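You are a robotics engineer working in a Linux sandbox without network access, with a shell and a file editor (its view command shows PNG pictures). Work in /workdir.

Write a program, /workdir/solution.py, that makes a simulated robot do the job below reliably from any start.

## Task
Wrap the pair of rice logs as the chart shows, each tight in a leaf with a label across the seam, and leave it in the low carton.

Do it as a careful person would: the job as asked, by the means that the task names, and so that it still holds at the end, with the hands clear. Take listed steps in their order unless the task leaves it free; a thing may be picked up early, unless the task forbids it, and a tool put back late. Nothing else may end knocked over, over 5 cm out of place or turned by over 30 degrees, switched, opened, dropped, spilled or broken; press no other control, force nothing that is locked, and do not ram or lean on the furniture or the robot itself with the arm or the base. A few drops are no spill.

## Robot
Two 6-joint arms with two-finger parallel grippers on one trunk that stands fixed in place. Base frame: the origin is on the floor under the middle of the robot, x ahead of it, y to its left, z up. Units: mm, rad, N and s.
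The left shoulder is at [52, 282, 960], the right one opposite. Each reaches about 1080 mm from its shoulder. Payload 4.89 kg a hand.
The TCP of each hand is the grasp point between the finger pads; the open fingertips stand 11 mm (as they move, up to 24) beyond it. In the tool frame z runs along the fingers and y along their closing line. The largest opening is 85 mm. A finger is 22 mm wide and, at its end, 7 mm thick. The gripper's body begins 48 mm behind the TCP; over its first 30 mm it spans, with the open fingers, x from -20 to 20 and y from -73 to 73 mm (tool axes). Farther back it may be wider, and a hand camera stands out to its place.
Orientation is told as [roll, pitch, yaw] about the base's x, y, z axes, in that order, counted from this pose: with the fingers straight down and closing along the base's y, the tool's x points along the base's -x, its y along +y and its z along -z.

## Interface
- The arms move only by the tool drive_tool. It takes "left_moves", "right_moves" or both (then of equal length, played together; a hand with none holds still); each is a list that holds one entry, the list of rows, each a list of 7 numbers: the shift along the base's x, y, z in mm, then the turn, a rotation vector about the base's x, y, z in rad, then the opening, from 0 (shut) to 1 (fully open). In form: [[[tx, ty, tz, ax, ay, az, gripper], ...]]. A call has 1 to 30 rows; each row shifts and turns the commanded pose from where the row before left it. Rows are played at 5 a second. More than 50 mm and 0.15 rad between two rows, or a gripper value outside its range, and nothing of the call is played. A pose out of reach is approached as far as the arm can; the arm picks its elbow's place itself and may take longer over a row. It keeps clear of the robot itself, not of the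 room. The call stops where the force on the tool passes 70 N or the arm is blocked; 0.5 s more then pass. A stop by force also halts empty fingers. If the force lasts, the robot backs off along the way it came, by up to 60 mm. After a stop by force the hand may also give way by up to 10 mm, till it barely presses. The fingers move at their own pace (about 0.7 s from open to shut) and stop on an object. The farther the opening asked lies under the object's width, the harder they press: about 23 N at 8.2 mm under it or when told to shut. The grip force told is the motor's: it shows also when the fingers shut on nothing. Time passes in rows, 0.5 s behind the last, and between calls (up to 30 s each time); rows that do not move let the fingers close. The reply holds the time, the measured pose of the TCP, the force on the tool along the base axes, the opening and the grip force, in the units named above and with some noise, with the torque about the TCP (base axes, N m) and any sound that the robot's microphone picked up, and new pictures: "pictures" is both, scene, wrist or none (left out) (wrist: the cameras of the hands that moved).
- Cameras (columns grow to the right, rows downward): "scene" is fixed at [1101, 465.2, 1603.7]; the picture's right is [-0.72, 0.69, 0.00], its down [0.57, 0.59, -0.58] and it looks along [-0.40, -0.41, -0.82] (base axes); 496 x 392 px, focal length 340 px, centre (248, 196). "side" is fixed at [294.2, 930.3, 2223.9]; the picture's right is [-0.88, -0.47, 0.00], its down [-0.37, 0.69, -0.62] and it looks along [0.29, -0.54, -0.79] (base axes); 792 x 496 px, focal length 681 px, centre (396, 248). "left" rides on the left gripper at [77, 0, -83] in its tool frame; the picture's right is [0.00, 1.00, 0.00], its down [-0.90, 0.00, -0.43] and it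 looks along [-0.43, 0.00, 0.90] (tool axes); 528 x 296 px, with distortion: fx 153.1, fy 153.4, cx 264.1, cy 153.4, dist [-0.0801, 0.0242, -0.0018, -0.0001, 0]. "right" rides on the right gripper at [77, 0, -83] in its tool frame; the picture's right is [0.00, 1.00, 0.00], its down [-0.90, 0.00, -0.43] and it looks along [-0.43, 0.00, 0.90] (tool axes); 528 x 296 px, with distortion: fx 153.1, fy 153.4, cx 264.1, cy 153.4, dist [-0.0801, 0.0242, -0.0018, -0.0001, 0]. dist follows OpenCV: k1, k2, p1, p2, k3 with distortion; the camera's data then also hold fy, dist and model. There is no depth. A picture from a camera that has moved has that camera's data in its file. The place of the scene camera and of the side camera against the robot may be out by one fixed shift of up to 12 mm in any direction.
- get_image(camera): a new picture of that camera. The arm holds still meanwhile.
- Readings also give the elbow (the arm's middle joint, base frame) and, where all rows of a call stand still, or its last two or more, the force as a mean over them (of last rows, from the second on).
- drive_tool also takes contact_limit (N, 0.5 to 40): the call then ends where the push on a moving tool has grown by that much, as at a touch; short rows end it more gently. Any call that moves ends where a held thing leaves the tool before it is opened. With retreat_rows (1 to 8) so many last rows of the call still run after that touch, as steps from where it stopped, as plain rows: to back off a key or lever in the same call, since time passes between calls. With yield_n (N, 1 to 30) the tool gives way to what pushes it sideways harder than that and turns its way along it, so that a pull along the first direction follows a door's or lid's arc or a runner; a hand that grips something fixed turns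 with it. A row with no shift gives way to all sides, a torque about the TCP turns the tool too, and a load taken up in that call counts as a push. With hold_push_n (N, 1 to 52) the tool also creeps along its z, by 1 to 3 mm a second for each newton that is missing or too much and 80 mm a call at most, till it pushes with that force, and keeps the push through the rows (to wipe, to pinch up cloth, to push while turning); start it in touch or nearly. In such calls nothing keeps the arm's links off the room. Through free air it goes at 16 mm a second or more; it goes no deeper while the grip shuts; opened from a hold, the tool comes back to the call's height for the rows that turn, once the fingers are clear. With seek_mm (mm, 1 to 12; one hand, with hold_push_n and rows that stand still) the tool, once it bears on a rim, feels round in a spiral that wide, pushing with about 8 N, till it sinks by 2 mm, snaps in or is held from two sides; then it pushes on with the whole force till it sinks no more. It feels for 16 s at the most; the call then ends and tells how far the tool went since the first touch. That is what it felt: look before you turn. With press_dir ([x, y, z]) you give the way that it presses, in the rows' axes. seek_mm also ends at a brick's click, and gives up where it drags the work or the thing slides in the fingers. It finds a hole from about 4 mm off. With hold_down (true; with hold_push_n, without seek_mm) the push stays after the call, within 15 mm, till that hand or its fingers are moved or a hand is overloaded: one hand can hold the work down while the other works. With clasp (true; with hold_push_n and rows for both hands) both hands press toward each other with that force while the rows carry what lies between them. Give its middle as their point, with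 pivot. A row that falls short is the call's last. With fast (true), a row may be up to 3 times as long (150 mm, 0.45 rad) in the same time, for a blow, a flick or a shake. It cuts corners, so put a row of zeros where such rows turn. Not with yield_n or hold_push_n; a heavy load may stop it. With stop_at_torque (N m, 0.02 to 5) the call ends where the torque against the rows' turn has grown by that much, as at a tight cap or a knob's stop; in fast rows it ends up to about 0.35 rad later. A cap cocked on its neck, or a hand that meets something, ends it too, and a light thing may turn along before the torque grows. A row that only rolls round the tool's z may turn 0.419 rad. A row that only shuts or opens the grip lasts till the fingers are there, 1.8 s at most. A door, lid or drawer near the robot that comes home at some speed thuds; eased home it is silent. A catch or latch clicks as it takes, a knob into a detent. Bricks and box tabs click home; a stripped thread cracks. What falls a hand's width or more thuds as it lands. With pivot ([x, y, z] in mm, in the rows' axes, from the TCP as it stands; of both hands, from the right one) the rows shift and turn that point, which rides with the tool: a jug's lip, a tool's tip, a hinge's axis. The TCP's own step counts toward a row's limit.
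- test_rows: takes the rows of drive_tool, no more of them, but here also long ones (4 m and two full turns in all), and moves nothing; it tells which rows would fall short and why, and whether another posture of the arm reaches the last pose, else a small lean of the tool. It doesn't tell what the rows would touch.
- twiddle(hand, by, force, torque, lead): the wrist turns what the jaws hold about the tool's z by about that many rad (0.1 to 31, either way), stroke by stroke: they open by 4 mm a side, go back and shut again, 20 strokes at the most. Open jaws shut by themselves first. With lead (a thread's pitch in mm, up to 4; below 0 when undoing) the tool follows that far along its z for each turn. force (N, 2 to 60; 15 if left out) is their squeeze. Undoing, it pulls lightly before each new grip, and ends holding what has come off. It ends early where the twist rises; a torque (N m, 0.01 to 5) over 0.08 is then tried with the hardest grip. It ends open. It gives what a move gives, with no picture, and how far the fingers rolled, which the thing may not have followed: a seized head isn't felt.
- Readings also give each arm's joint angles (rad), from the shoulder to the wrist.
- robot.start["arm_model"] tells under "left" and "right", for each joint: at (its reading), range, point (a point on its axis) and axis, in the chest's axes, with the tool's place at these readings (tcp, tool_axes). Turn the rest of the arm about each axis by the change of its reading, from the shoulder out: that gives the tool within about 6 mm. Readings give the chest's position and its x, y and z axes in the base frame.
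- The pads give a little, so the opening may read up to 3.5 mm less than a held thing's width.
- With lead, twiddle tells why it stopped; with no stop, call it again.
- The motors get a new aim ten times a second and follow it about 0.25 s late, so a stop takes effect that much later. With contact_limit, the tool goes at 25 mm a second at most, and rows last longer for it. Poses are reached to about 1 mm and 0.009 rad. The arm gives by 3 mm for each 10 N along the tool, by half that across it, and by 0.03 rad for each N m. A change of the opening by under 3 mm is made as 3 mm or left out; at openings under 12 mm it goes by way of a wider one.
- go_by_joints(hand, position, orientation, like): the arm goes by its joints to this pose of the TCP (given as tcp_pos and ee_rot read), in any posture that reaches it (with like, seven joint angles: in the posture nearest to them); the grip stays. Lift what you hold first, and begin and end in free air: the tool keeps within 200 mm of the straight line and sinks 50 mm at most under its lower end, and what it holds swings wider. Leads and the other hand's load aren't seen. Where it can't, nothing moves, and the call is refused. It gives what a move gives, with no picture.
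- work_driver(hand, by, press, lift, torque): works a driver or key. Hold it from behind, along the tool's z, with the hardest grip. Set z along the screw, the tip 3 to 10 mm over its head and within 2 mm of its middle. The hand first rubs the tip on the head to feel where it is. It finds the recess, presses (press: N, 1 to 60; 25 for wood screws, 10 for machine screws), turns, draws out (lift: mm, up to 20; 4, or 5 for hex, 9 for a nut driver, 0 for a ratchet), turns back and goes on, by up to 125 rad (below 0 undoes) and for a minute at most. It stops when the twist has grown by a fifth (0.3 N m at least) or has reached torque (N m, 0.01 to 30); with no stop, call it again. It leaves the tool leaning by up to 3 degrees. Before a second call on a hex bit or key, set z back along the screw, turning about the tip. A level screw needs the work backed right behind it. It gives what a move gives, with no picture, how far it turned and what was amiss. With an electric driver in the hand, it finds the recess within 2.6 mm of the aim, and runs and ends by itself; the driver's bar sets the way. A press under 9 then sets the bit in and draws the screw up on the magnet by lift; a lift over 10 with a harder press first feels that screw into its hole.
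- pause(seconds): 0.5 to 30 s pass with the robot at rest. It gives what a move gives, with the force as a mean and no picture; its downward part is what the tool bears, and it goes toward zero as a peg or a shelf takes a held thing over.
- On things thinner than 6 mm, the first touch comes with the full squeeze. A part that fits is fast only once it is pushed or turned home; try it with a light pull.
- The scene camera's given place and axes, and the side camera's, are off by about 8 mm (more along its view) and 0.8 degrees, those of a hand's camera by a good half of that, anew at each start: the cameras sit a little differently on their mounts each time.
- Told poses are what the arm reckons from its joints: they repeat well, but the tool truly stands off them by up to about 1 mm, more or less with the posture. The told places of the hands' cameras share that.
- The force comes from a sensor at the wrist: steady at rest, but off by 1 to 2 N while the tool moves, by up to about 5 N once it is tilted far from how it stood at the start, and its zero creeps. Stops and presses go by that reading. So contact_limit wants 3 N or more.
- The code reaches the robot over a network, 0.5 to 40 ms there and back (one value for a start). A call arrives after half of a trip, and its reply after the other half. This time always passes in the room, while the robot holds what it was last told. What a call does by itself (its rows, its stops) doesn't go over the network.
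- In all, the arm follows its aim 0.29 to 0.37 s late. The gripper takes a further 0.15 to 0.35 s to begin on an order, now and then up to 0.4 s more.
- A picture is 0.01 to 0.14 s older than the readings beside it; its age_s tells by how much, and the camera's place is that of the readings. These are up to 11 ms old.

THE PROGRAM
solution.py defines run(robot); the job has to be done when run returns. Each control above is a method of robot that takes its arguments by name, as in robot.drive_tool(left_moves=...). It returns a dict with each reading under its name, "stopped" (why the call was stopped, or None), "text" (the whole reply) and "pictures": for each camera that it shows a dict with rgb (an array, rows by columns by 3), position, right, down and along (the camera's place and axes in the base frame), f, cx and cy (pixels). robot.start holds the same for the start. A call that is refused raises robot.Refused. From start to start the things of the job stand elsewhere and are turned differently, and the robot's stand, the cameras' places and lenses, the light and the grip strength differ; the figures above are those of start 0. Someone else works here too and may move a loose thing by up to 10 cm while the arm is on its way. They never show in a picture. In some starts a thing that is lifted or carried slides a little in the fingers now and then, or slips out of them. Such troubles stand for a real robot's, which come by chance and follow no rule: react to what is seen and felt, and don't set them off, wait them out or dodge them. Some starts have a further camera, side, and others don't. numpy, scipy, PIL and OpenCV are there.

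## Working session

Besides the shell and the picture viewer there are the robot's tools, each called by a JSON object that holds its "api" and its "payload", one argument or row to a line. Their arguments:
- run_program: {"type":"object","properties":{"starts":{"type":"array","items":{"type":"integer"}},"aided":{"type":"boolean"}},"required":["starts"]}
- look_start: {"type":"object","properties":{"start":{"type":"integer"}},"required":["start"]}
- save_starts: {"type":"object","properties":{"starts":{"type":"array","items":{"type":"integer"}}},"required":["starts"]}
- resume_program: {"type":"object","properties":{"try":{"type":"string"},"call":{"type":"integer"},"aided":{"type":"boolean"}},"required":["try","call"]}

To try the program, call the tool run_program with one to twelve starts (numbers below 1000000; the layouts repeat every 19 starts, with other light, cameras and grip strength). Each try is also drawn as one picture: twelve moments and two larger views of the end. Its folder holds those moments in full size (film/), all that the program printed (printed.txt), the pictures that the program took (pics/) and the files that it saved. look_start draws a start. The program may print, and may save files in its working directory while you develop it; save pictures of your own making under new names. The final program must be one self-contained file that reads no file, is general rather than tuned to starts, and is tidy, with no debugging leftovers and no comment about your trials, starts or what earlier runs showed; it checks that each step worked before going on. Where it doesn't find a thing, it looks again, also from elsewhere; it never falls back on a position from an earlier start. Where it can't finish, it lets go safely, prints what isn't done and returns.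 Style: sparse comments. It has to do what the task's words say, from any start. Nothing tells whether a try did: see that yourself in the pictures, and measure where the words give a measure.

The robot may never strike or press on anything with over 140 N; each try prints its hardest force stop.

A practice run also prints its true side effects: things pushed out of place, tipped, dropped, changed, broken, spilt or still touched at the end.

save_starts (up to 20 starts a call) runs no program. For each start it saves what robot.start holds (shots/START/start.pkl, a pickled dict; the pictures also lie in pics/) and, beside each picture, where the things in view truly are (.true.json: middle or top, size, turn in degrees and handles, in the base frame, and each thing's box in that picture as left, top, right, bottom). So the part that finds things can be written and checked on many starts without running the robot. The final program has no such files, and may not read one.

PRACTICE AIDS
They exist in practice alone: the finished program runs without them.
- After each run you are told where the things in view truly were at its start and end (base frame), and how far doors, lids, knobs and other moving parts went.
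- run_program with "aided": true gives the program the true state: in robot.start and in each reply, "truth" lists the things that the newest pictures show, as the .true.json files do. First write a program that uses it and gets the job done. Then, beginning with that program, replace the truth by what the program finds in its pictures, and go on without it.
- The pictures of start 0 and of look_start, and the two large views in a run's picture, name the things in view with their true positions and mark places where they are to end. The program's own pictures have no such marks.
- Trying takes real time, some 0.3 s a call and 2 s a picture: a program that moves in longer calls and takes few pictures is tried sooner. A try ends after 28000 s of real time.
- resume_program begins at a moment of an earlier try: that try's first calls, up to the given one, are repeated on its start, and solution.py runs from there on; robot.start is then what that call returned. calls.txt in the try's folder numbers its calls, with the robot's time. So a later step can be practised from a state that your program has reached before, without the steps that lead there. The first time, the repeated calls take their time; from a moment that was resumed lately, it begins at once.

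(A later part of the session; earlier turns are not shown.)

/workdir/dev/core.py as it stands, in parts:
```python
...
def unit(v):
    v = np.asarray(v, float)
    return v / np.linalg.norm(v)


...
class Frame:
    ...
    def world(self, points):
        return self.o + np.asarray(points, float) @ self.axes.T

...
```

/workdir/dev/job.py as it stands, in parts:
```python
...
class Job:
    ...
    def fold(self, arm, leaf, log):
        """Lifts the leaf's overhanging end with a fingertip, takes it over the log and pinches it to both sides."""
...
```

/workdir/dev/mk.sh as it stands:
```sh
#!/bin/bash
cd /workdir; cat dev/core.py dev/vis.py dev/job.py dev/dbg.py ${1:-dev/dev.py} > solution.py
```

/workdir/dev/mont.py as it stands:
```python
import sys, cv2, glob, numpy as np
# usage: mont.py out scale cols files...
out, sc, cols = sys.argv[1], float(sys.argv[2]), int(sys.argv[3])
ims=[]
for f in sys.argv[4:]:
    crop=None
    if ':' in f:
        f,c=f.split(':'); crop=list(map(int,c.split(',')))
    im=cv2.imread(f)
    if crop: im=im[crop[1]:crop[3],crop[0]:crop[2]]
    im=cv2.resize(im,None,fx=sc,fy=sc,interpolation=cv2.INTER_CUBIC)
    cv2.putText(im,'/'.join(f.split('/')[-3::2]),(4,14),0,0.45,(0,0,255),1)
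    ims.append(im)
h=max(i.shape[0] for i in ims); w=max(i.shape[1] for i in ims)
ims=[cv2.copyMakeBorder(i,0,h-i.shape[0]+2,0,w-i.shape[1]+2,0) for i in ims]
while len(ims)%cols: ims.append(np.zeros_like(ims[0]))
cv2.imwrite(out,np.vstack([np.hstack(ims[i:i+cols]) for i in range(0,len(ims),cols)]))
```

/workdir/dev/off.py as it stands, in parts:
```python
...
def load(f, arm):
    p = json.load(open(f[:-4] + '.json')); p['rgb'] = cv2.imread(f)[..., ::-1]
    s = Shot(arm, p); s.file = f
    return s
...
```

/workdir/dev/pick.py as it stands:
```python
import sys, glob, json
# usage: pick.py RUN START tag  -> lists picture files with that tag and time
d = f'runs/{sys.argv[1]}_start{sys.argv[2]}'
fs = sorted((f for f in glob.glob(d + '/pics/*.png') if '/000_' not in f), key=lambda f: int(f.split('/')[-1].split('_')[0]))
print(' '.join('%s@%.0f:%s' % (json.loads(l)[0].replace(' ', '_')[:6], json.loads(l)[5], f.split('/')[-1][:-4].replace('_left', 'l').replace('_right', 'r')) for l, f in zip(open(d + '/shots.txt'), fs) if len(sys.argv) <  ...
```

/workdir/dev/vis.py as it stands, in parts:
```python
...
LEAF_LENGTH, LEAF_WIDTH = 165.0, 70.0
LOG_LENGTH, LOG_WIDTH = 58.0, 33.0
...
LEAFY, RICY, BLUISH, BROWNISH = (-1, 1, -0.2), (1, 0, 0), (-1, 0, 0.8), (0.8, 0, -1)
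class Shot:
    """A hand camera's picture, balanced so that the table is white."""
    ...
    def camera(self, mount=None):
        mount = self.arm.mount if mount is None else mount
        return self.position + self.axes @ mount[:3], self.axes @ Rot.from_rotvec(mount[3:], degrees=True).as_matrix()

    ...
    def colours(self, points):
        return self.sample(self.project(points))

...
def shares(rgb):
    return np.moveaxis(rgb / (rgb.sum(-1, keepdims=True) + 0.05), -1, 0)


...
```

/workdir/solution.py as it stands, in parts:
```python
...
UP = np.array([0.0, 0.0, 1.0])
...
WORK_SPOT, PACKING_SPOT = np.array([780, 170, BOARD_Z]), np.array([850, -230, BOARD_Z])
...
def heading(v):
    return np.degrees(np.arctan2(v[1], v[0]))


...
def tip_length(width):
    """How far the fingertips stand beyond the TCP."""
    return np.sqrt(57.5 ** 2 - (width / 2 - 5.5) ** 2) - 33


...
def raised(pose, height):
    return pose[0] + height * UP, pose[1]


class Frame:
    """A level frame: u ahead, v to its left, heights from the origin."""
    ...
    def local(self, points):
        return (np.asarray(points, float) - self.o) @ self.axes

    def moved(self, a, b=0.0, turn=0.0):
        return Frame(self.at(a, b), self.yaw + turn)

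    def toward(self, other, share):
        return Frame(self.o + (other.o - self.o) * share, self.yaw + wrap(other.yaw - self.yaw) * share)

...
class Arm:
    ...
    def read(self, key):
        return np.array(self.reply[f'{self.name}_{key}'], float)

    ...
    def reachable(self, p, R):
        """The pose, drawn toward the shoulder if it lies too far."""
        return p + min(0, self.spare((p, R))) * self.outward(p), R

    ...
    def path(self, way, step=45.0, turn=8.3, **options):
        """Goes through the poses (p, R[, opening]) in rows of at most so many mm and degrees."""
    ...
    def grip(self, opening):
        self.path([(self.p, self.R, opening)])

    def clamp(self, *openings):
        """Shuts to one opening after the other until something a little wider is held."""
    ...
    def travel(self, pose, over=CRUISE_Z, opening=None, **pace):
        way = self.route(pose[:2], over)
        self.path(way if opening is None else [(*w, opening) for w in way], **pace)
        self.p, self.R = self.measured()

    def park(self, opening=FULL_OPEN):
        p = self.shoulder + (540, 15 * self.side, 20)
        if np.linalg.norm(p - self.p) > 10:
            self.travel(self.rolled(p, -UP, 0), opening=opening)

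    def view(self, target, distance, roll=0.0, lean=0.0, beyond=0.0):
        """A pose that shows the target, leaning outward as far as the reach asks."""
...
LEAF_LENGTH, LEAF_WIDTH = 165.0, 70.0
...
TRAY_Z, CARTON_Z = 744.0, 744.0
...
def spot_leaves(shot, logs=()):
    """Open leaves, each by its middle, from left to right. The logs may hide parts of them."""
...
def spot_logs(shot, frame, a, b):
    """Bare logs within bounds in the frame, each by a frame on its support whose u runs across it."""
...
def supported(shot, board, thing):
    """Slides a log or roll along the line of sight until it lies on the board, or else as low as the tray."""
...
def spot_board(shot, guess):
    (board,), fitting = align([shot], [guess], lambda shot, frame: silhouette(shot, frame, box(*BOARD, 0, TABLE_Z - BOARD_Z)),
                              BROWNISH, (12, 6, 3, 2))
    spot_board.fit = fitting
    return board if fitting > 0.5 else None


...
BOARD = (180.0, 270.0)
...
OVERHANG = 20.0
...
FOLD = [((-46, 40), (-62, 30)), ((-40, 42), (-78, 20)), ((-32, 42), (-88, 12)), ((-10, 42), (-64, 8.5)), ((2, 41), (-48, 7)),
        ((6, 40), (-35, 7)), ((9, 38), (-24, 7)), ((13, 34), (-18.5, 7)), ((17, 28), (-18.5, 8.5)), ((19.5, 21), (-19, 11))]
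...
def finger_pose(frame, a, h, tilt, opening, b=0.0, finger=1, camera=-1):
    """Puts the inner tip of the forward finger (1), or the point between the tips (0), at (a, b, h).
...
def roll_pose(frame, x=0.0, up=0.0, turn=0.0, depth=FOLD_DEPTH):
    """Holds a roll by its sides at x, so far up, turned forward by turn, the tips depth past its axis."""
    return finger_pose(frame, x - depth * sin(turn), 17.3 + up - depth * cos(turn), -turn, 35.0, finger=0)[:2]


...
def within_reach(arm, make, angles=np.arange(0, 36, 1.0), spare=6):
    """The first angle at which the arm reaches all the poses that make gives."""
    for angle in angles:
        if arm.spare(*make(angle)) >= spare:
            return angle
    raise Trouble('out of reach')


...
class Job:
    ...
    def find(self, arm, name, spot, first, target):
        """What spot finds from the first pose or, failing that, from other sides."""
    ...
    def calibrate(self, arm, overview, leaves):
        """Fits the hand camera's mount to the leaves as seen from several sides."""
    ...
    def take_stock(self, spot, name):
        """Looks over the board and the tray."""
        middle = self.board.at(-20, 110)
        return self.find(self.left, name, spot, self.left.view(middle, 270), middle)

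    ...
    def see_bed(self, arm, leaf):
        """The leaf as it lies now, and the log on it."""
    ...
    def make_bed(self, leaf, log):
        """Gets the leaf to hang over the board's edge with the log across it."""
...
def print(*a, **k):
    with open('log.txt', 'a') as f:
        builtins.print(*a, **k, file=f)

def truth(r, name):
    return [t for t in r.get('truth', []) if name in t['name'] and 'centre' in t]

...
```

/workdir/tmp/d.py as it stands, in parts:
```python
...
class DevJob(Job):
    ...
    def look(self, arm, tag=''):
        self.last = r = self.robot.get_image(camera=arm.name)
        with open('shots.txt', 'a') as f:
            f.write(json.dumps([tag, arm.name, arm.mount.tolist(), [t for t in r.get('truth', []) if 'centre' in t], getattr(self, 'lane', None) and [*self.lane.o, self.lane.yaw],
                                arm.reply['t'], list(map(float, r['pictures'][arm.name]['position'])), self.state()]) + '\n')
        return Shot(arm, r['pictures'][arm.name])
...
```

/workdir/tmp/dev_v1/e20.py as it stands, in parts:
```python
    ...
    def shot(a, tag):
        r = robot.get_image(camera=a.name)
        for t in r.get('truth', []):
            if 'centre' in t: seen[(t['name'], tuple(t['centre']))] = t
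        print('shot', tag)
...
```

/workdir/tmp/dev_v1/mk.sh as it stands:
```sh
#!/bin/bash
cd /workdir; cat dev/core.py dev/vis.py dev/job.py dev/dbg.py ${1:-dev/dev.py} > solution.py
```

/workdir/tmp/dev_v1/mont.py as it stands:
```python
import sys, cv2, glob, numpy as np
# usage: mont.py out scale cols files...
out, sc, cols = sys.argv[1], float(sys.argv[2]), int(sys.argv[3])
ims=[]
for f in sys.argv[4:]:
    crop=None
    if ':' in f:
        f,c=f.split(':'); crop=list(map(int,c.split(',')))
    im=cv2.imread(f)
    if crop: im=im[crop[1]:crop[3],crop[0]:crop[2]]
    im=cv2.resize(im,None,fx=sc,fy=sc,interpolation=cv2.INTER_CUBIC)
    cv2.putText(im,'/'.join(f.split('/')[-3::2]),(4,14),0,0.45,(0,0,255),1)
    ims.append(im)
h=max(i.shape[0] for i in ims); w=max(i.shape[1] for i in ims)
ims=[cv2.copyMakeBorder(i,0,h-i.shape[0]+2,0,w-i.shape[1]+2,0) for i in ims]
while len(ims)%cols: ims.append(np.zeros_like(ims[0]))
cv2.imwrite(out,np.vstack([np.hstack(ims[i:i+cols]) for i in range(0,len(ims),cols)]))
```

```bash
cd /workdir; for s in 032_start305 032_start306 032_start308 032_start312 032_start313 034_start314 034_start318; do echo $s; grep -B1 '^fold' runs/$s/log.txt | grep -v '^--' | cut -c1-120; done
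```

```text
032_start305
hung t82 Fz0 w41.6 g0 | in(28/29 h26 b-1) out(55/54 h0 b-1) top 44 log(0 -1 h17) box 34
fold t86 Fz1 w34.7 g9 | in(25/26 h1 b-1) out(53/53 h0 b-0) top 39 log(0 -2 h17) box 34
hung t313 Fz0 w41.9 g0 | in(34/35 h22 b1) out(54/53 h0 b-1) top 40 log(0 -1 h17) box 34
fold t318 Fz0 w35.3 g8 | in(33/33 h1 b0) out(54/53 h0 b-1) top 35 log(0 -1 h17) box 34
032_start306
hung t82 Fz-0 w42.0 g0 | in(37/40 h24 b3) out(54/54 h0 b1) top 39 log(-0 -0 h17) box 34
fold t88 Fz-0 w34.8 g8 | in(29/30 h1 b2) out(53/53 h0 b1) top 36 log(-0 -0 h17) box 33
hung t316 Fz-0 w39.3 g0 | in(21/22 h26 b-1) out(54/54 h0 b-1) top 47 log(-0 -2 h17) box 34
fold t321 Fz0 w34.8 g8 | in(18/19 h2 b-1) out(54/54 h0 b-1) top 41 log(1 -2 h17) box 34
032_start308
hung t133 Fz-1 w41.5 g0 | in(39/40 h23 b-1) out(55/56 h0 b-1) top 38 log(-1 -1 h17) box 33
fold t138 Fz-0 w34.8 g12 | in(30/30 h1 b-2) out(55/56 h0 b-1) top 35 log(0 -1 h17) box 34
hung t359 Fz0 w39.5 g0 | in(20/23 h28 b3) out(56/57 h0 b0) top 46 log(1 2 h17) box 33
fold t364 Fz2 w34.8 g11 | in(17/18 h4 b2) out(56/57 h0 b0) top 40 log(-1 2 h17) box 34
032_start312
hung t84 Fz0 w41.6 g0 | in(35/36 h22 b1) out(53/53 h0 b-0) top 40 log(-0 1 h17) box 34
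fold t89 Fz-0 w35.3 g7 | in(34/34 h1 b-0) out(53/53 h0 b-0) top 35 log(-0 1 h17) box 34
hung t306 Fz-0 w40.9 g0 | in(32/34 h21 b2) out(53/54 h0 b0) top 41 log(-1 0 h17) box 34
fold t312 Fz-0 w34.7 g5 | in(25/25 h1 b1) out(53/54 h0 b0) top 37 log(-0 0 h17) box 34
032_start313
hung t78 Fz-0 w40.8 g0 | in(24/27 h27 b2) out(55/55 h0 b1) top 45 log(1 1 h17) box 34
fold t82 Fz1 w34.7 g11 | in(19/22 h1 b1) out(55/55 h0 b1) top 39 log(0 1 h17) box 33
hung t286 Fz-1 w41.6 g0 | in(26/28 h27 b2) out(56/56 h0 b1) top 44 log(1 -0 h17) box 33
fold t290 Fz0 w34.7 g9 | in(23/24 h1 b2) out(56/56 h0 b1) top 37 log(0 1 h17) box 33
034_start314
hung t131 Fz0 w42.0 g0 | in(38/40 h24 b2) out(55/55 h0 b0) top 38 log(-1 1 h17) box 33
fold t136 Fz0 w34.9 g12 | in(26/26 h1 b1) out(55/55 h0 b0) top 37 log(-0 0 h17) box 33
hung t364 Fz-0 w41.6 g0 | in(32/34 h24 b1) out(53/53 h0 b-0) top 41 log(1 1 h17) box 34
fold t369 Fz-0 w34.9 g12 | in(32/34 h1 b1) out(53/54 h0 b0) top 35 log(0 1 h17) box 34
034_start318
hung t80 Fz-0 w41.6 g0 | in(35/36 h22 b0) out(53/53 h0 b-0) top 39 log(-0 -3 h17) box 34
fold t85 Fz-0 w34.8 g9 | in(33/28 h1 b-1) out(54/53 h0 b-0) top 35 log(-1 -2 h17) box 33
hung t307 Fz-1 w42.0 g0 | in(36/37 h22 b0) out(55/54 h0 b-0) top 39 log(0 -0 h17) box 34
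fold t311 Fz-1 w34.8 g9 | in(30/30 h1 b0) out(55/54 h0 b-0) top 35 log(0 -0 h17) box 33
```

```bash
cd /workdir; cat > dev/e23.py <<'E'

VARIANTS = {
 'A': [(12, 3, 48), (34, 9, 48), (48, 24, 42), (61, 36, 32)],
 'B': [(12, 3, 48), (22, 24, 50), (44, 18, 52), (54, 28, 44), (61, 36, 32)],
 'C': [(12, 3, 52), (40, 12, 56), (52, 24, 46), (61, 36, 32)],
}
def probe(job, arm, edge):
    job.look(arm, 'dbg')
    t = min(truth(job.last, 'leaf'), key=lambda t: np.linalg.norm(np.array(t['centre']) - edge.at(90)))
    c = edge.local(t['own_corners']); e = (c[1] + c[2]) / 2
    tip = edge.local(arm.p + arm.R[:, 2] * tip_length(arm.width) - arm.R[:, 1] * arm.width / 2)
    lg = min(truth(job.last, 'log'), key=lambda t: np.linalg.norm(np.array(t['centre']) - edge.at(110)))
    return ' %.0f(%.0f,%.0f|%.0f)' % (np.hypot(*(e - tip)[::2]), e[0], e[2], t['top_z'] - 765), edge.local(lg['centre'])[0], (c[0] + c[3])[0] / 2

def fold_test(job, arm, leaf, log, name):
    edge = leaf.moved(-LEAF_LENGTH / 2)
    s = edge.local(log.o)[0] - 0.5
    at = lambda *w: finger_pose(edge, *w)
    def tips(front, rear):
        gap = np.subtract(front, rear)
        return at(s + front[0], front[1], heading(gap), np.hypot(*gap))
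    out = name + ' s%.0f' % s
    V = VARIANTS[name]
    arm.travel(at(-30, 40, 45, 0), over=None, opening=0)
    arm.path([at(-15, -12, 45, 0), at(3, -13, 45, 0)] + [at(*w, 0) for w in V[:-2]], step=10); out += probe(job, arm, edge)[0]
    arm.path([at(*w, 0) for w in V[-2:]], step=10); out += probe(job, arm, edge)[0]
    arm.path([tips(*pair) for pair in FOLD[:3]], step=8); out += probe(job, arm, edge)[0]
    arm.path([tips(*pair) for pair in FOLD[3:5]], step=6, turn=4.6); out += probe(job, arm, edge)[0]
    arm.path([tips(*pair) for pair in FOLD[5:8]], step=3, turn=4.6); out += probe(job, arm, edge)[0] + ' w%.1f' % arm.width
    tilt = within_reach(arm, lambda tilt: [roll_pose(edge, s, 0, -tilt)], spare=1)
    arm.path([tips(*pair) for pair in FOLD[8:] if heading(np.subtract(*pair)) > tilt] + [(*roll_pose(edge, s, -0.6, -tilt), 39)], step=4, turn=4.6)
    arm.clamp(33, 31); p = probe(job, arm, edge)
    print(out + p[0], 'log %.0f out %.0f' % (p[1] - s, p[2] - 165))
    job.look(arm, 'arch')
    arm.grip(46)
    arm.path([arm.reachable(*raised(arm.pose, 45))], step=10)
    arm.path([arm.reachable(arm.p + 30 * UP - 40 * edge.u, arm.R)], step=15)

def run(robot):
    job = DevJob(robot)
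    try:
        left = job.left
        job.right.park()
        def pair(shot):
            leaves = spot_leaves(shot)
            return (shot, leaves) if len(leaves) == 2 else None
        overview, leaves = job.find(left, 'pair of leaves', pair, left.view(WORK_SPOT, 280), WORK_SPOT)
        leaves = job.calibrate(left, overview, leaves)
        guess = leaves[0].toward(leaves[1], 0.5).moved(BOARD[0] / 2 + OVERHANG - LEAF_LENGTH / 2)
        job.board = spot_board(overview, guess) or guess
        logs = job.take_stock(lambda shot: [supported(shot, job.board, log) for log in spot_logs(shot, Frame((0, 0, TRAY_Z), 0), (560, 975), (-200, 700))], 'log')
        leaf, log = leaves[0], min(logs, key=lambda log: log.o[0])
        for name in ORDER:
            leaf, log = job.make_bed(leaf, log)
            fold_test(job, left, leaf, log, name)
            leaf, log = job.see_bed(left, leaf)
    except Exception:
        import traceback
        print(traceback.format_exc()[-700:])
ORDER = 'ABCABC'
E
cat dev/dev.py dev/e23.py > tmp/d.py; dev/mk.sh tmp/d.py; python3 -c "import ast;ast.parse(open('solution.py').read())"
```

```text
(no output)
```

{"api": "run_program", "payload": {
  "starts": [313,326,306],
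  "aided": true
}}

```text
start 313: the program ran to its end; ended at 194 s after 154 calls; force stops 0; side effects: none; picture: runs/042_start313/film.png
truly, at the start (base frame, mm): low carton top [753.0, -65.0, 744.0], turned -101.0 degrees; long banana leaf middle [848.0, 261.0, 765.0], its own corners [[935.0, 280.0, 765.0], [773.0, 310.0, 765.0], [760.0, 242.0, 765.0], [922.0, 211.0, 765.0]], 100% lying open; long banana leaf middle [825.0, 143.0, 765.0], its own corners [[913.0, 162.0, 765.0], [751.0, 192.0, 765.0], [738.0, 124.0, 765.0], [900.0, 93.0, 765.0]], 100% lying open; sticky rice log middle [745.0, 469.0, 760.0], turned -14.0 degrees; sticky rice log middle [813.0, 452.0, 760.0], turned -14.0 degrees; sticky label middle [903.0, -121.0, 834.0], its own corners [[881.0, -130.0, 858.0], [906.0, -144.0, 858.0], [924.0, -112.0, 809.0], [900.0, -98.0, 809.0]], 71% lying open; sticky label middle [950.0, -148.0, 834.0], its own corners [[928.0, -157.0, 858.0], [952.0, -171.0, 858.0], [971.0, -139.0, 809.0], [947.0, -125.0, 809.0]], 71% lying open; low carton middle [753.0, -65.0, 760.0], turned -101.0 degrees; small blue tray middle [779.0, 460.0, 745.0], turned -104.0 degrees; wrapping board middle [864.0, 197.0, 752.0], turned -101.0 degrees
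truly, at the end (base frame, mm): low carton top [753.0, -65.0, 744.0], turned -101.0 degrees; long banana leaf middle [840.0, 262.0, 765.0], its own corners [[927.0, 282.0, 765.0], [766.0, 310.0, 759.0], [753.0, 242.0, 758.0], [915.0, 213.0, 765.0]], 100% lying open; long banana leaf middle [825.0, 143.0, 765.0], its own corners [[913.0, 162.0, 765.0], [751.0, 192.0, 765.0], [738.0, 124.0, 765.0], [900.0, 93.0, 765.0]], 100% lying open; sticky rice log middle [865.0, 255.0, 782.0], turned -11.0 degrees; sticky rice log middle [813.0, 452.0, 760.0], turned -14.0 degrees; sticky label middle [903.0, -121.0, 834.0], its own corners [[881.0, -130.0, 858.0], [906.0, -144.0, 858.0], [924.0, -112.0, 809.0], [900.0, -98.0, 809.0]], 71% lying open; sticky label middle [950.0, -148.0, 834.0], its own corners [[928.0, -157.0, 858.0], [952.0, -171.0, 858.0], [971.0, -139.0, 809.0], [947.0, -125.0, 809.0]], 71% lying open; wrapping board middle [864.0, 197.0, 752.0], turned -101.0 degrees; small blue tray middle [779.0, 460.0, 745.0], turned -104.0 degrees; wrapping chart middle [1099.0, 396.0, 873.0], turned -92.0 degrees; low carton middle [753.0, -65.0, 760.0], turned -101.0 degrees; label holder middle [961.0, -75.0, 791.0], turned -30.0 degrees

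start 326: the program ran to its end; ended at 205 s after 165 calls; force stops 0; side effects: none; picture: runs/042_start326/film.png
truly, at the start (base frame, mm): low carton top [723.0, -159.0, 744.0], turned -96.0 degrees; long banana leaf middle [810.0, 235.0, 765.0], its own corners [[897.0, 252.0, 765.0], [736.0, 286.0, 765.0], [722.0, 218.0, 765.0], [883.0, 184.0, 765.0]], 100% lying open; long banana leaf middle [785.0, 118.0, 765.0], its own corners [[873.0, 135.0, 765.0], [711.0, 169.0, 765.0], [697.0, 100.0, 765.0], [858.0, 66.0, 765.0]], 100% lying open; sticky rice log middle [831.0, 481.0, 760.0], turned -24.0 degrees; sticky rice log middle [895.0, 453.0, 760.0], turned -24.0 degrees; sticky label middle [938.0, -150.0, 834.0], its own corners [[922.0, -167.0, 858.0], [950.0, -170.0, 858.0], [954.0, -133.0, 809.0], [926.0, -130.0, 809.0]], 69% lying open; sticky label middle [992.0, -156.0, 834.0], its own corners [[976.0, -173.0, 858.0], [1003.0, -176.0, 858.0], [1008.0, -139.0, 809.0], [980.0, -136.0, 809.0]], 69% lying open; low carton middle [723.0, -159.0, 760.0], turned -96.0 degrees
truly, at the end (base frame, mm): low carton top [723.0, -159.0, 744.0], turned -96.0 degrees; long banana leaf middle [810.0, 235.0, 765.0], its own corners [[898.0, 252.0, 765.0], [736.0, 286.0, 765.0], [722.0, 218.0, 765.0], [883.0, 184.0, 765.0]], 100% lying open; long banana leaf middle [785.0, 118.0, 765.0], its own corners [[873.0, 135.0, 765.0], [711.0, 169.0, 765.0], [697.0, 100.0, 765.0], [858.0, 66.0, 765.0]], 100% lying open; sticky rice log middle [837.0, 231.0, 782.0], turned -11.0 degrees; sticky rice log middle [895.0, 453.0, 760.0], turned -24.0 degrees; sticky label middle [938.0, -150.0, 834.0], its own corners [[922.0, -167.0, 858.0],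 [950.0, -170.0, 858.0], [954.0, -133.0, 809.0], [926.0, -130.0, 809.0]], 69% lying open; sticky label middle [992.0, -156.0, 834.0], its own corners [[976.0, -173.0, 858.0], [1003.0, -176.0, 858.0], [1008.0, -139.0, 809.0], [980.0, -136.0, 809.0]], 69% lying open; wrapping board middle [824.0, 171.0, 752.0], turned -102.0 degrees; small blue tray middle [863.0, 467.0, 745.0], turned -114.0 degrees; wrapping chart middle [1173.0, 229.0, 873.0], turned -99.0 degrees; label holder middle [973.0, -85.0, 791.0], turned -7.0 degrees; low carton middle [723.0, -159.0, 760.0], turned -96.0 degrees

start 306: the program ran to its end; ended at 213 s after 154 calls; force stops 0; side effects: none; picture: runs/042_start306/film.png
truly, at the start (base frame, mm): low carton top [735.0, -309.0, 744.0], turned -106.0 degrees; long banana leaf middle [815.0, 48.0, 765.0], its own corners [[898.0, 83.0, 765.0], [733.0, 82.0, 765.0], [733.0, 13.0, 765.0], [898.0, 13.0, 765.0]], 100% lying open; long banana leaf middle [816.0, -72.0, 765.0], its own corners [[898.0, -37.0, 765.0], [733.0, -37.0, 765.0], [733.0, -107.0, 765.0], [898.0, -107.0, 765.0]], 100% lying open; sticky rice log middle [812.0, 266.0, 760.0], turned -18.0 degrees; sticky rice log middle [878.0, 244.0, 760.0], turned -18.0 degrees; sticky label middle [990.0, -290.0, 834.0], its own corners [[974.0, -307.0, 858.0], [1002.0, -309.0, 858.0], [1005.0, -272.0, 809.0], [977.0, -270.0, 809.0]], 71% lying open; sticky label middle [1044.0, -293.0, 834.0], its own corners [[1028.0, -311.0, 858.0], [1056.0, -313.0, 858.0], [1059.0, -276.0, 809.0], [1031.0, -274.0, 809.0]], 71% lying open; low carton middle [735.0, -309.0, 760.0], turned -106.0 degrees; small blue tray middle [845.0, 255.0, 745.0], turned -108.0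 degrees; label holder middle [1021.0, -223.0, 791.0], turned -4.0 degrees; wrapping board middle [843.0, -12.0, 752.0], turned -90.0 degrees
truly, at the end (base frame, mm): low carton top [735.0, -309.0, 744.0], turned -106.0 degrees; long banana leaf middle [815.0, 48.0, 765.0], its own corners [[897.0, 83.0, 765.0], [732.0, 82.0, 765.0], [732.0, 12.0, 764.0], [897.0, 13.0, 765.0]], 100% lying open; long banana leaf middle [816.0, -72.0, 765.0], its own corners [[898.0, -37.0, 765.0], [733.0, -37.0, 765.0], [733.0, -107.0, 765.0], [898.0, -107.0, 765.0]], 100% lying open; sticky rice log middle [841.0, 46.0, 782.0], turned 0.0 degrees; sticky rice log middle [878.0, 244.0, 760.0], turned -18.0 degrees; sticky label middle [990.0, -290.0, 834.0], its own corners [[974.0, -307.0, 858.0], [1002.0, -309.0, 858.0], [1005.0, -272.0, 809.0], [977.0, -270.0, 809.0]], 71% lying open; sticky label middle [1044.0, -293.0, 834.0], its own corners [[1028.0, -311.0, 858.0], [1056.0, -313.0, 858.0], [1059.0, -276.0, 809.0], [1031.0, -274.0, 809.0]], 71% lying open; wrapping board middle [843.0, -12.0, 752.0], turned -90.0 degrees; small blue tray middle [845.0, 255.0, 745.0], turned -108.0 degrees; low carton middle [735.0, -309.0, 760.0], turned -106.0 degrees; wrapping chart middle [1076.0, 225.0, 873.0], turned -92.0 degrees; label holder middle [1021.0, -223.0, 791.0], turned -4.0 degrees
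```

```bash
cd /workdir; for s in 313 326 306; do grep -E '^[A-Z]|^bed \[|^press|^log' runs/042_start$s/log.txt | cut -c1-150 | sed 's/^bed /  /' | paste -sd' ' | sed 's/ \([ABC] s\)/\n\1/g'; done
```

```text
log t25 Fz1 w55.7 g8   [28.3 -0.1] 0.5
A s110 40(16,44|45) 46(63,82|82) 42(106,74|74) 29(141,44|45) 29(151,24|38) w41.9 18(140,1|35) log 1 out 0   [28.3  0. ] 0.6
B s110 44(24,58|59) 47(59,82|83) 48(97,86|87) 32(144,46|47) 36(158,28|35) w41.6 18(141,1|35) log 1 out 0   [28.4 -0. ] 1.1
C s110 42(16,46|47) 46(58,82|83) 45(104,79|79) 32(144,46|46) 33(155,26|35) w41.9 28(153,1|36) log 0 out -7   [26.6 -0.5] 0.5
A s109 9(34,18|43) 10(63,46|58) 12(80,54|60) 25(135,44|45) 25(145,25|40) w41.3 18(138,1|35) log 0 out 0   [26.3 -0.4] 0.6
B s108 11(43,28|50) 11(62,46|59) 13(80,54|60) 23(133,45|46) 23(143,27|40) w41.9 17(137,1|35) log -0 out 0   [25.8 -0.5] 0.3
C s108 10(39,22|46) 10(64,46|58) 11(79,52|60) 24(133,46|47) 25(144,28|40) w41.6 18(137,1|35) log 1 out 0
log t25 Fz3 w55.2 g7   [27.3  2.5] 2.9
A s109 40(16,45|46) 47(62,83|84) 47(102,82|83) 30(141,42|43) 28(148,23|38) w42.0 18(139,1|35) log 0 out -1   [28.8  2.3] 1.6
B s111 45(24,58|60) 48(60,84|84) 48(104,82|83) 29(142,44|44) 36(159,24|36) w41.6 21(145,1|35) log 0 out -1   [29.7  2.4] 2.3
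C s112 45(17,50|51) 48(62,84|84) 45(115,70|71) 29(142,40|41) 26(146,20|40) w41.6 22(147,1|35) log 0 out -1   [31.   2.3] 1.9
A s113 40(15,44|45) 49(62,84|85) 47(117,73|74) 28(143,40|41) 25(146,18|42) w40.8 22(148,1|36) log 0 out -1 log t146 Fz1 w55.6 g7   [27.1  2.6] 1.3
B s109 45(23,58|59) 48(62,84|84) 48(103,82|83) 29(140,44|44) 27(147,24|39) w41.6 17(138,1|35) log -1 out -1   [27.6  2.7] 1.0
C s110 44(16,49|50) 48(62,84|84) 49(105,82|82) 30(142,40|41) 30(149,20|37) w41.2 18(139,1|35) log -1 out -1
log t25 Fz3 w55.5 g8   [26.7  1.3] 0.3
A s109 40(15,44|45) 46(62,82|82) 46(99,82|82) 30(140,46|47) 29(149,24|37) w41.7 18(138,1|35) log 0 out -0   [26.8  1.8] 1.6
B s109 44(25,58|58) 46(59,82|82) 45(101,80|80) 30(140,46|47) 29(150,27|37) w42.0 17(138,1|35) log -1 out -0   [26.8  1.5] 0.9
C s109 43(15,48|48) 46(61,82|82) 47(96,85|85) 30(141,46|46) 27(147,24|38) w41.1 17(138,1|35) log -1 out -1   [27.5  1.5] 0.9
A s110 40(15,44|44) 46(64,82|82) 47(97,84|85) 30(142,44|45) 29(150,24|37) w41.7 18(140,1|35) log -1 out -0   [27.7  1.4] 0.5
B s110 43(25,56|57) 46(61,82|82) 45(101,80|81) 27(139,44|45) 22(141,24|42) w39.9 17(138,1|35) log -1 out -0   [27.5  1.2] 0.3
C s109 42(15,46|47) 46(58,82|82) 45(101,80|81) 29(141,44|45) 34(156,26|35) w41.1 18(139,1|35) log -1 out -0
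```

```bash
cd /workdir; awk '$2>=268 && $2<=282' runs/040_start326/calls.txt | cut -c1-30 | tr '\n' ';'; grep -n 'fold' runs/040_start326/trace.txt | tail -9 | cut -c1-220; grep -n 'fold' runs/032_start308/trace.txt | tail -9 | cut -c1-220;  grep -n 'fold' runs/032_start306/trace.txt | tail -9 | cut -c1-220
```

```text
158 268.2 s drive_tool;159 269.9 s drive_tool;160 270.9 s drive_tool;161 270.9 s get_image;162 276.2 s drive_tool;163 280.6 s drive_tool;164 281.8 s drive_tool;132:["left", ["travel", "fold", "roll_up"], 276.2, [658.4, 142.8, 822.1], [0.3, -0.3, -0.7], [-0.2, 0.2, -0.0], [-0.4, 0.5, -0.7], 0.0, 20.9, null]
133:["left", ["fold", "roll_up", "wrap_log"], 280.6, [752.6, 123.7, 821.6], [-0.0, 0.4, -0.3], [0.2, 0.2, -0.2], [-0.1, 0.4, -0.5], 0.0, 21.9, null]
134:["left", ["fold", "roll_up", "wrap_log"], 281.8, [747.0, 124.8, 808.0], [0.1, 0.5, 0.5], [0.1, -0.3, -0.1], [-0.2, 0.2, -0.4], 63.6, 0.1, null]
135:["left", ["fold", "roll_up", "wrap_log"], 283.8, [781.3, 117.9, 804.6], [-0.4, -0.2, 0.1], [0.2, 0.1, -0.2], [-0.3, 1.2, -0.4], 60.4, 0.0, null]
136:["left", ["fold", "roll_up", "wrap_log"], 285.8, [797.2, 114.7, 802.5], [-0.0, -0.2, 0.2], [0.3, -0.1, -0.2], [-1.0, 1.1, -0.7], 40.4, 0.6, null]
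137:["left", ["fold", "roll_up", "wrap_log"], 288.6, [814.2, 111.2, 802.1], [-0.2, -0.3, 0.6], [-0.1, -0.1, -0.2], [-0.3, 0.7, 0.7], 38.4, 0.1, null]
138:["left", ["grip", "clamp", "fold"], 290.4, [814.2, 111.2, 802.1], [-0.2, -0.3, 0.5], [-0.2, -0.2, -0.2], [-0.3, 0.7, 0.6], 34.8, 6.4, null]
139:["left", ["lift_fold", "roll_up", "wrap_log"], 292.2, [824.0, 109.2, 872.1], [-0.2, -0.8, -0.0], [-0.2, -0.1, -0.2], [-0.5, 0.7, -0.4], 34.8, 6.0, null]
140:["left", ["travel", "lift_fold", "roll_up"], 298.4, [768.7, 108.2, 887.7], [-1.2, 1.1, 1.1], [-0.3, -0.2, -0.3], [0.1, 0.2, 0.5], 34.8, 6.1, null]
69:["left", ["fold", "roll_up", "wrap_log"], 135.8, [832.9, 39.7, 802.1], [-0.0, 0.2, -0.1], [-0.0, -0.2, -0.2], [-0.1, 0.0, 0.1], 38.5, 0.2, null]
70:["left", ["grip", "clamp", "fold"], 137.6, [832.9, 39.7, 802.1], [0.4, 0.0, -0.1], [-0.0, -0.2, -0.2], [-0.5, 0.0, -0.4], 34.8, 11.5, null]
173:["right", ["travel", "fold", "roll_up"], 349.2, [658.1, -54.2, 822.1], [0.9, -0.3, -0.3], [-0.1, 0.1, -0.3], [-1.4, 2.1, 0.5], 0.0, 26.0, null]
174:["right", ["fold", "roll_up", "wrap_log"], 353.6, [749.9, -69.9, 821.6], [-0.2, 0.4, 0.0], [-0.0, -0.2, -0.0], [-1.8, 1.2, -0.1], 0.0, 25.8, null]
175:["right", ["fold", "roll_up", "wrap_log"], 354.9, [744.3, -68.9, 808.0], [0.0, 0.3, 0.5], [0.3, -0.1, -0.0], [-2.1, 1.3, 0.4], 63.5, 0.0, null]
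176:["right", ["fold", "roll_up", "wrap_log"], 356.9, [778.7, -74.8, 804.6], [0.1, 0.3, 0.2], [0.0, 0.1, -0.1], [-2.3, 1.3, 0.3], 60.5, 0.1, null]
177:["right", ["fold", "roll_up", "wrap_log"], 359.0, [794.8, -77.5, 802.5], [-0.4, 0.3, 0.3], [0.1, -0.2, 0.0], [-2.8, 2.0, 0.4], 39.5, 0.3, null]
178:["right", ["fold", "roll_up", "wrap_log"], 361.9, [811.9, -80.5, 802.1], [-1.2, 0.4, -0.0], [0.1, -0.2, -0.2], [-1.0, 0.3, -0.2], 39.5, 0.1, null]
179:["right", ["grip", "clamp", "fold"], 363.7, [811.9, -80.5, 802.1], [-0.8, 0.4, 0.8], [0.1, -0.2, -0.2], [-0.5, -0.2, 1.8], 34.8, 11.0, null]
35:["left", ["fold", "roll_up", "wrap_log"], 85.7, [844.3, 47.4, 802.1], [0.1, -0.3, -0.3], [0.2, 0.0, 0.1], [-0.1, 0.0, -0.7], 38.1, 0.3, null]
36:["left", ["grip", "clamp", "fold"], 87.5, [844.3, 47.4, 802.1], [0.0, -0.3, -0.2], [0.2, 0.0, 0.1], [-0.1, -0.4, -0.2], 34.8, 7.7, null]
139:["right", ["travel", "fold", "roll_up"], 305.6, [685.9, -71.6, 822.1], [-0.3, 0.7, 0.5], [-0.2, 0.2, 0.1], [0.1, 0.1, -0.1], 0.0, 17.1, null]
140:["right", ["fold", "roll_up", "wrap_log"], 310.1, [781.4, -71.2, 821.6], [0.2, -0.6, -0.4], [-0.1, -0.2, 0.1], [-0.5, 0.2, -0.1], 0.0, 17.8, null]
141:["right", ["fold", "roll_up", "wrap_log"], 311.4, [775.7, -71.3, 808.0], [-0.2, -0.2, 0.1], [-0.2, -0.0, -0.1], [-0.2, 0.3, 0.0], 63.3, 0.0, null]
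142:["right", ["fold", "roll_up", "wrap_log"], 313.5, [810.6, -71.1, 804.6], [-0.0, -0.7, 0.1], [-0.2, -0.1, 0.1], [-0.6, 0.2, -0.6], 60.3, 0.1, null]
143:["right", ["fold", "roll_up", "wrap_log"], 315.6, [826.9, -71.1, 802.5], [-0.1, -0.1, 0.4], [-0.4, -0.3, 0.1], [-0.6, 0.3, -0.2], 39.3, 0.1, null]
144:["right", ["fold", "roll_up", "wrap_log"], 318.6, [844.3, -71.0, 802.1], [0.2, -0.1, 0.2], [-0.2, -0.4, -0.1], [-0.1, 0.0, -0.1], 39.3, 0.1, null]
145:["right", ["grip", "clamp", "fold"], 320.6, [844.3, -71.0, 802.1], [0.1, -0.2, 0.5], [-0.2, -0.3, -0.1], [-0.3, -0.2, 0.0], 34.8, 8.3, null]
```

```bash
cd /workdir; cat > tmp/b.py <<'E'
leaf = Frame([785, 118, 765], -11.6)
leaf, log = job.see_bed(left, leaf) if 0 else (None, None)
E
python3 - <<'E'
import json
S=[json.loads(l) for l in open('/workdir/runs/040_start326/shots.txt')]
print([ (s[0], s[5]) for s in S if 250<s[5]<280])
E
grep -n '"see_bed"' runs/040_start326/trace.txt | tail -2 | cut -c1-150; python3 dev/pick.py 032 306 305 325; python3 dev/pick.py 032 308 350 370;  python3 dev/pick.py 032 313 70 85; python3 dev/pick.py 042 326 40 75
```

```text
[('log', 251.7), ('log', 254.1), ('leaf with its log', 270.9)]
27:["left", ["travel", "find", "see_bed"], 64.0, [830.5, 231.1, 865.0], [0.7, 0.8, 0.0], [-0.1, -0.0, 0.2], [-0.4, -0.3, -0.3], 84.8, 0.1, null]
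131:["left", ["travel", "find", "see_bed"], 270.9, [807.0, 114.2, 865.0], [-0.0, -0.2, 0.0], [-0.2, -0.1, 0.1], [-0.6, 0.3, 0.6], 84.8, 0.1, null]
dbg@316:217r dbg@321:220r
dbg@359:262r dbg@364:265r
dbg@78:059l dbg@82:063l
dbg@40:033l dbg@42:036l dbg@43:038l dbg@45:040l dbg@47:043l dbg@52:046l arch@52:047l leaf_w@59:054l leaf_w@60:056l dbg@67:060l dbg@69:062l dbg@70:064l dbg@72:066l dbg@74:069l
```

```bash
cd /workdir; c=:164,20,364,220; python3 dev/mont.py tmp/m.png 1.9 4 runs/032_start306/pics/217_right.png$c runs/032_start308/pics/262_right.png$c runs/032_start313/pics/059_left.png$c runs/042_start326/pics/043_left.png$c runs/032_start306/pics/220_right.png$c runs/032_start308/pics/265_right.png$c runs/032_start313/pics/063_left.png$c runs/042_start326/pics/046_left.png$c
```

```text
(no output)
```

View /workdir/tmp/m.png

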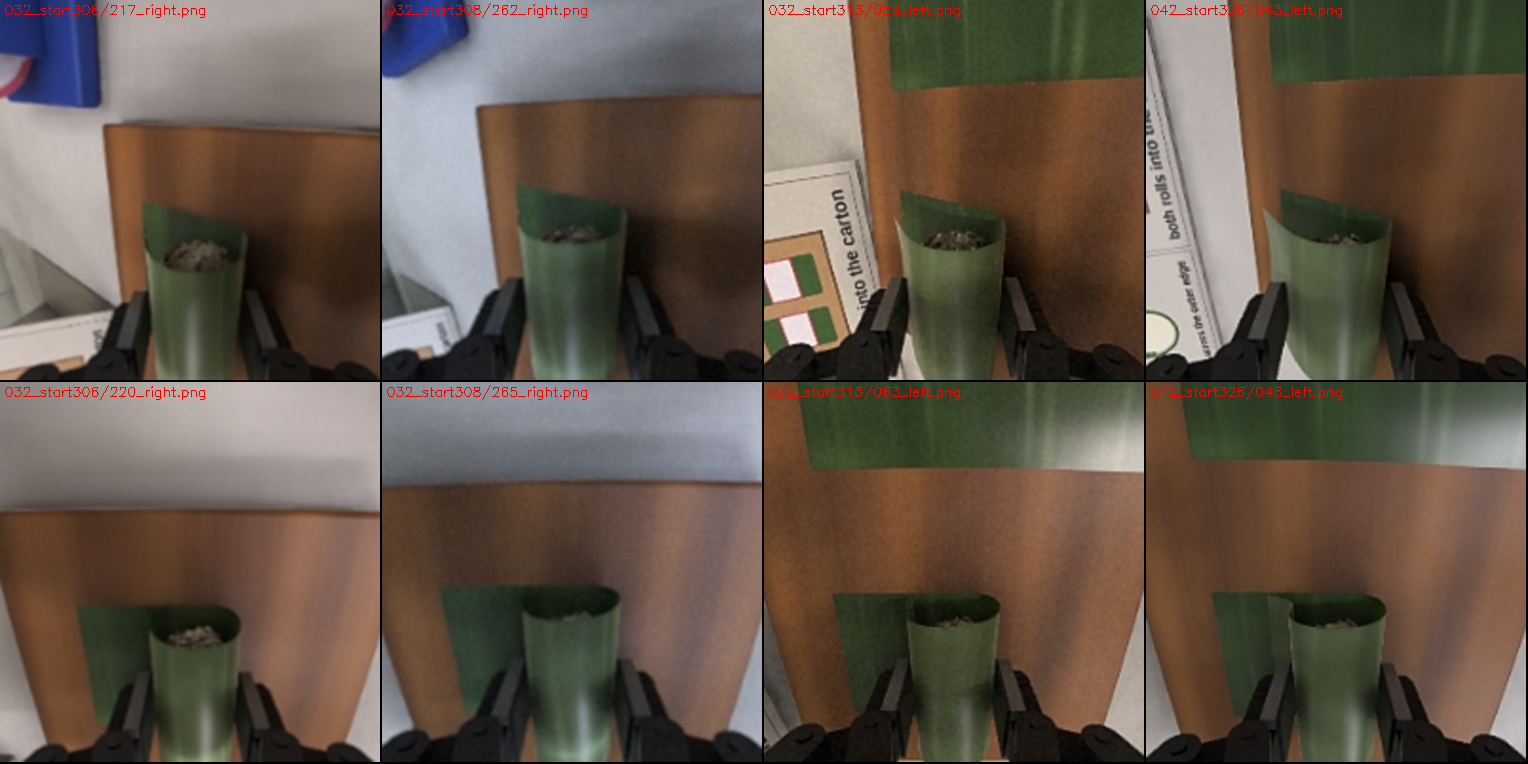

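```bash
cd /workdir; c=:194,110,334,296; python3 dev/mont.py tmp/m.png 2.7 4 runs/032_start306/pics/220_right.png$c runs/032_start308/pics/265_right.png$c runs/032_start313/pics/063_left.png$c runs/042_start326/pics/046_left.png$c
```

```text
(no output)
```

View /workdir/tmp/m.png

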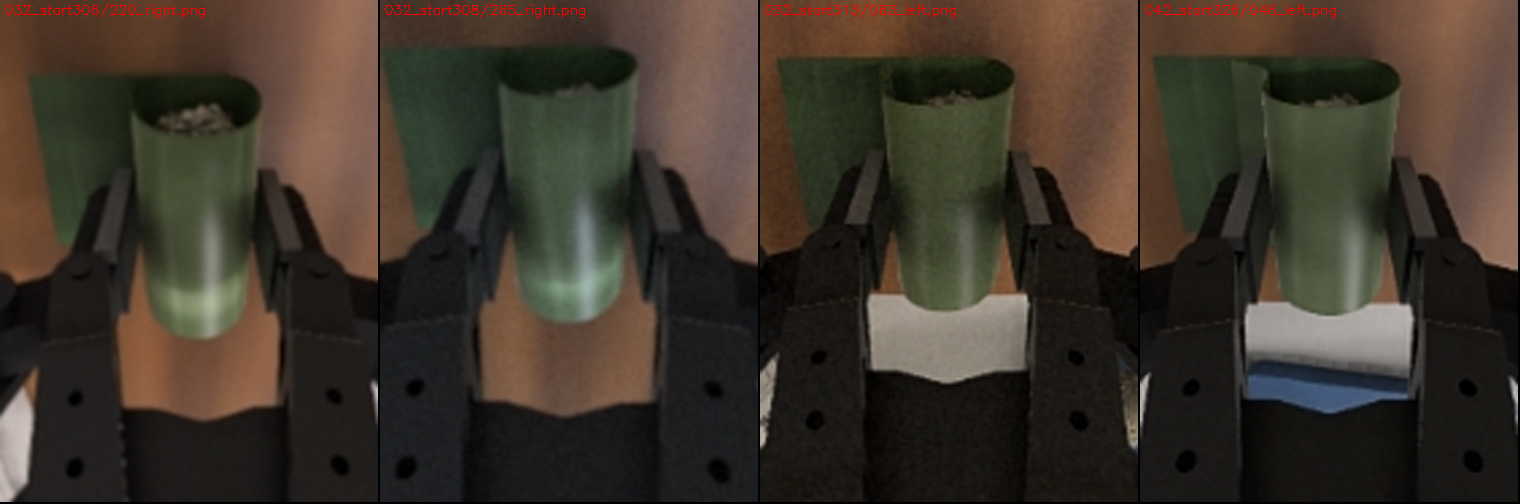

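```bash
cd /workdir; cat >> dev/vis.py <<'E'


def arch_of(shot, fold):
    """How high the leaf stands over the folded log, from its rim on the side away from the camera."""
    rim = [[(a, LEAF_WIDTH / 2, h) for a in (-2, 0, 2)] for h in np.arange(-6, 18, 0.5) + LOG_WIDTH]
    rgb = shot.colours(fold.world(rim)).mean(1)
    profile = np.nan_to_num(rgb) @ LEAFY
    return np.argmax(profile[:-4] - profile[4:]) / 2 - 5
E
cat > dev/arch.py <<'E'
import sys, glob, json, re
exec(open('dev/core.py').read() + open('dev/vis.py').read())
class A: pass
res = []
for d in sorted(glob.glob('runs/03[24]_*') + glob.glob('runs/042_*')):
    fs = sorted((f for f in glob.glob(d + '/pics/*.png') if '/000_' not in f), key=lambda f: int(f.split('/')[-1].split('_')[0]))
    ts = [int(m) for m in re.findall(r'^fold t(\d+)', open(d + '/log.txt').read(), re.M)]
    for l, f in zip(open(d + '/shots.txt'), fs):
        s = json.loads(l)
        if not (s[0] == 'arch' or s[0] == 'dbg' and any(abs(s[5] - t) <= 0.51 for t in ts)): continue
        pic = json.load(open(f[:-4] + '.json')); pic['rgb'] = cv2.imread(f)[..., ::-1]
        arm = A(); arm.mount = np.array(s[2]); shot = Shot(arm, pic)
        y = shot.axes[:, 0]; z = -0.43 * shot.axes[:, 1] + 0.9 * shot.axes[:, 2]; z = unit(z); x = np.cross(y, z)
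        tcp = shot.position - 77 * x + 83 * z
        fr = Frame((*tcp[:2], 765), heading(-y))
        lf = min([t for t in s[3] if 'leaf' in t['name']], key=lambda t: np.linalg.norm(np.array(t['centre']) - fr.o))
        c = fr.local(lf['own_corners'])
        res.append((round(lf['top_z'] - 765 - 33), round((c[1, 0] + c[2, 0]) / 2), arch_of(shot, fr), round(c[:, 1].mean(), 1)))
print(' '.join('%d,%d:%.1f(%.0f)' % r for r in sorted(res)))
E
python3 dev/arch.py
```

```text
2,28:2.0(-1) 2,29:-0.5(-2) 2,29:2.0(-1) 2,29:2.0(-1) 2,29:2.0(-1) 2,29:2.0(0) 2,29:2.5(1) 2,29:3.0(1) 2,29:3.0(2) 2,29:3.5(2) 2,30:0.5(-1) 2,30:1.0(-1) 2,30:1.5(-1) 2,30:1.5(-0) 2,30:1.5(1) 2,30:2.0(-1) 2,30:2.0(-0) 2,30:2.0(0) 2,30:2.0(1) 2,30:2.0(2) 2,30:2.5(0) 2,30:2.5(1) 2,30:2.5(1) 2,30:3.0(1) 2,30:3.0(2) 2,31:1.0(0) 2,31:1.5(-1) 2,31:2.0(-1) 2,31:2.5(-0) 2,31:2.5(1) 2,31:3.0(1) 2,31:3.0(1) 2,31:3.5(3) 2,32:1.5(-1) 2,32:1.5(-0) 2,32:2.0(1) 2,32:11.5(1) 2,33:1.5(-1) 2,33:2.0(-1) 2,33:3.0(0) 2,33:3.0(1) 2,34:1.5(-1) 2,34:1.5(-0) 2,34:2.0(1) 2,34:2.5(1) 2,34:2.5(3) 3,30:3.0(2) 3,34:1.5(-1) 3,43:3.0(2) 4,24:4.5(1) 4,25:3.5(0) 4,25:4.0(0) 6,21:5.5(1) 6,26:5.5(-0) 7,19:9.0(3) 8,18:8.5(-1)
```

```bash
cd /workdir; python3 - <<'E'
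s=open('dev/vis.py').read()
i=s.index('def arch_of')
s=s[:i]+'''def arch_of(shot, fold):
    """How high the leaf stands over the folded log, from its rim on the side away from the camera."""
    rim = [[(a, LEAF_WIDTH / 2, LOG_WIDTH + h) for a in (-3, 0, 3)] for h in np.arange(-6, 18, 0.5)]
    r, g, _ = shares(shot.colours(fold.world(rim)))
    return np.argmax(np.r_[0, np.cumsum(np.mean(g - r > 0.02, 1) - 0.5)]) / 2 - 6
'''
open('dev/vis.py','w').write(s)
E
python3 dev/arch.py
```

```text
2,28:2.0(-1) 2,29:0.0(-2) 2,29:1.0(-1) 2,29:1.0(0) 2,29:2.0(-1) 2,29:2.0(-1) 2,29:2.0(1) 2,29:2.5(1) 2,29:2.5(2) 2,29:3.0(2) 2,30:0.5(-1) 2,30:0.5(-1) 2,30:0.5(-0) 2,30:1.0(-1) 2,30:1.0(0) 2,30:1.5(-1) 2,30:1.5(0) 2,30:1.5(1) 2,30:1.5(1) 2,30:2.0(-0) 2,30:2.0(1) 2,30:2.0(2) 2,30:2.5(1) 2,30:2.5(1) 2,30:2.5(2) 2,31:0.5(-1) 2,31:0.5(-1) 2,31:1.0(0) 2,31:1.0(1) 2,31:2.0(-0) 2,31:2.5(1) 2,31:2.5(1) 2,31:2.5(3) 2,32:1.0(1) 2,32:1.5(-1) 2,32:1.5(-0) 2,32:18.0(1) 2,33:1.0(-1) 2,33:2.0(-1) 2,33:2.0(1) 2,33:2.5(0) 2,34:0.5(-0) 2,34:1.5(-1) 2,34:1.5(1) 2,34:2.0(1) 2,34:18.0(3) 3,30:18.0(2) 3,34:1.5(-1) 3,43:3.0(2) 4,24:3.5(1) 4,25:3.5(0) 4,25:18.0(0) 6,21:5.5(1) 6,26:5.5(-0) 7,19:8.0(3) 8,18:7.5(-1)
```

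```bash
cd /workdir; sed -i 's/res.append((round(lf/if arch_of(shot, fr) > 10: print(f)\n        res.append((round(lf/' dev/arch.py; f=$(python3 dev/arch.py | grep png | sed 's/$/:164,110,364,296/'); python3 dev/mont.py tmp/m.png 1.9 4 $f
```

```text
(no output)
```

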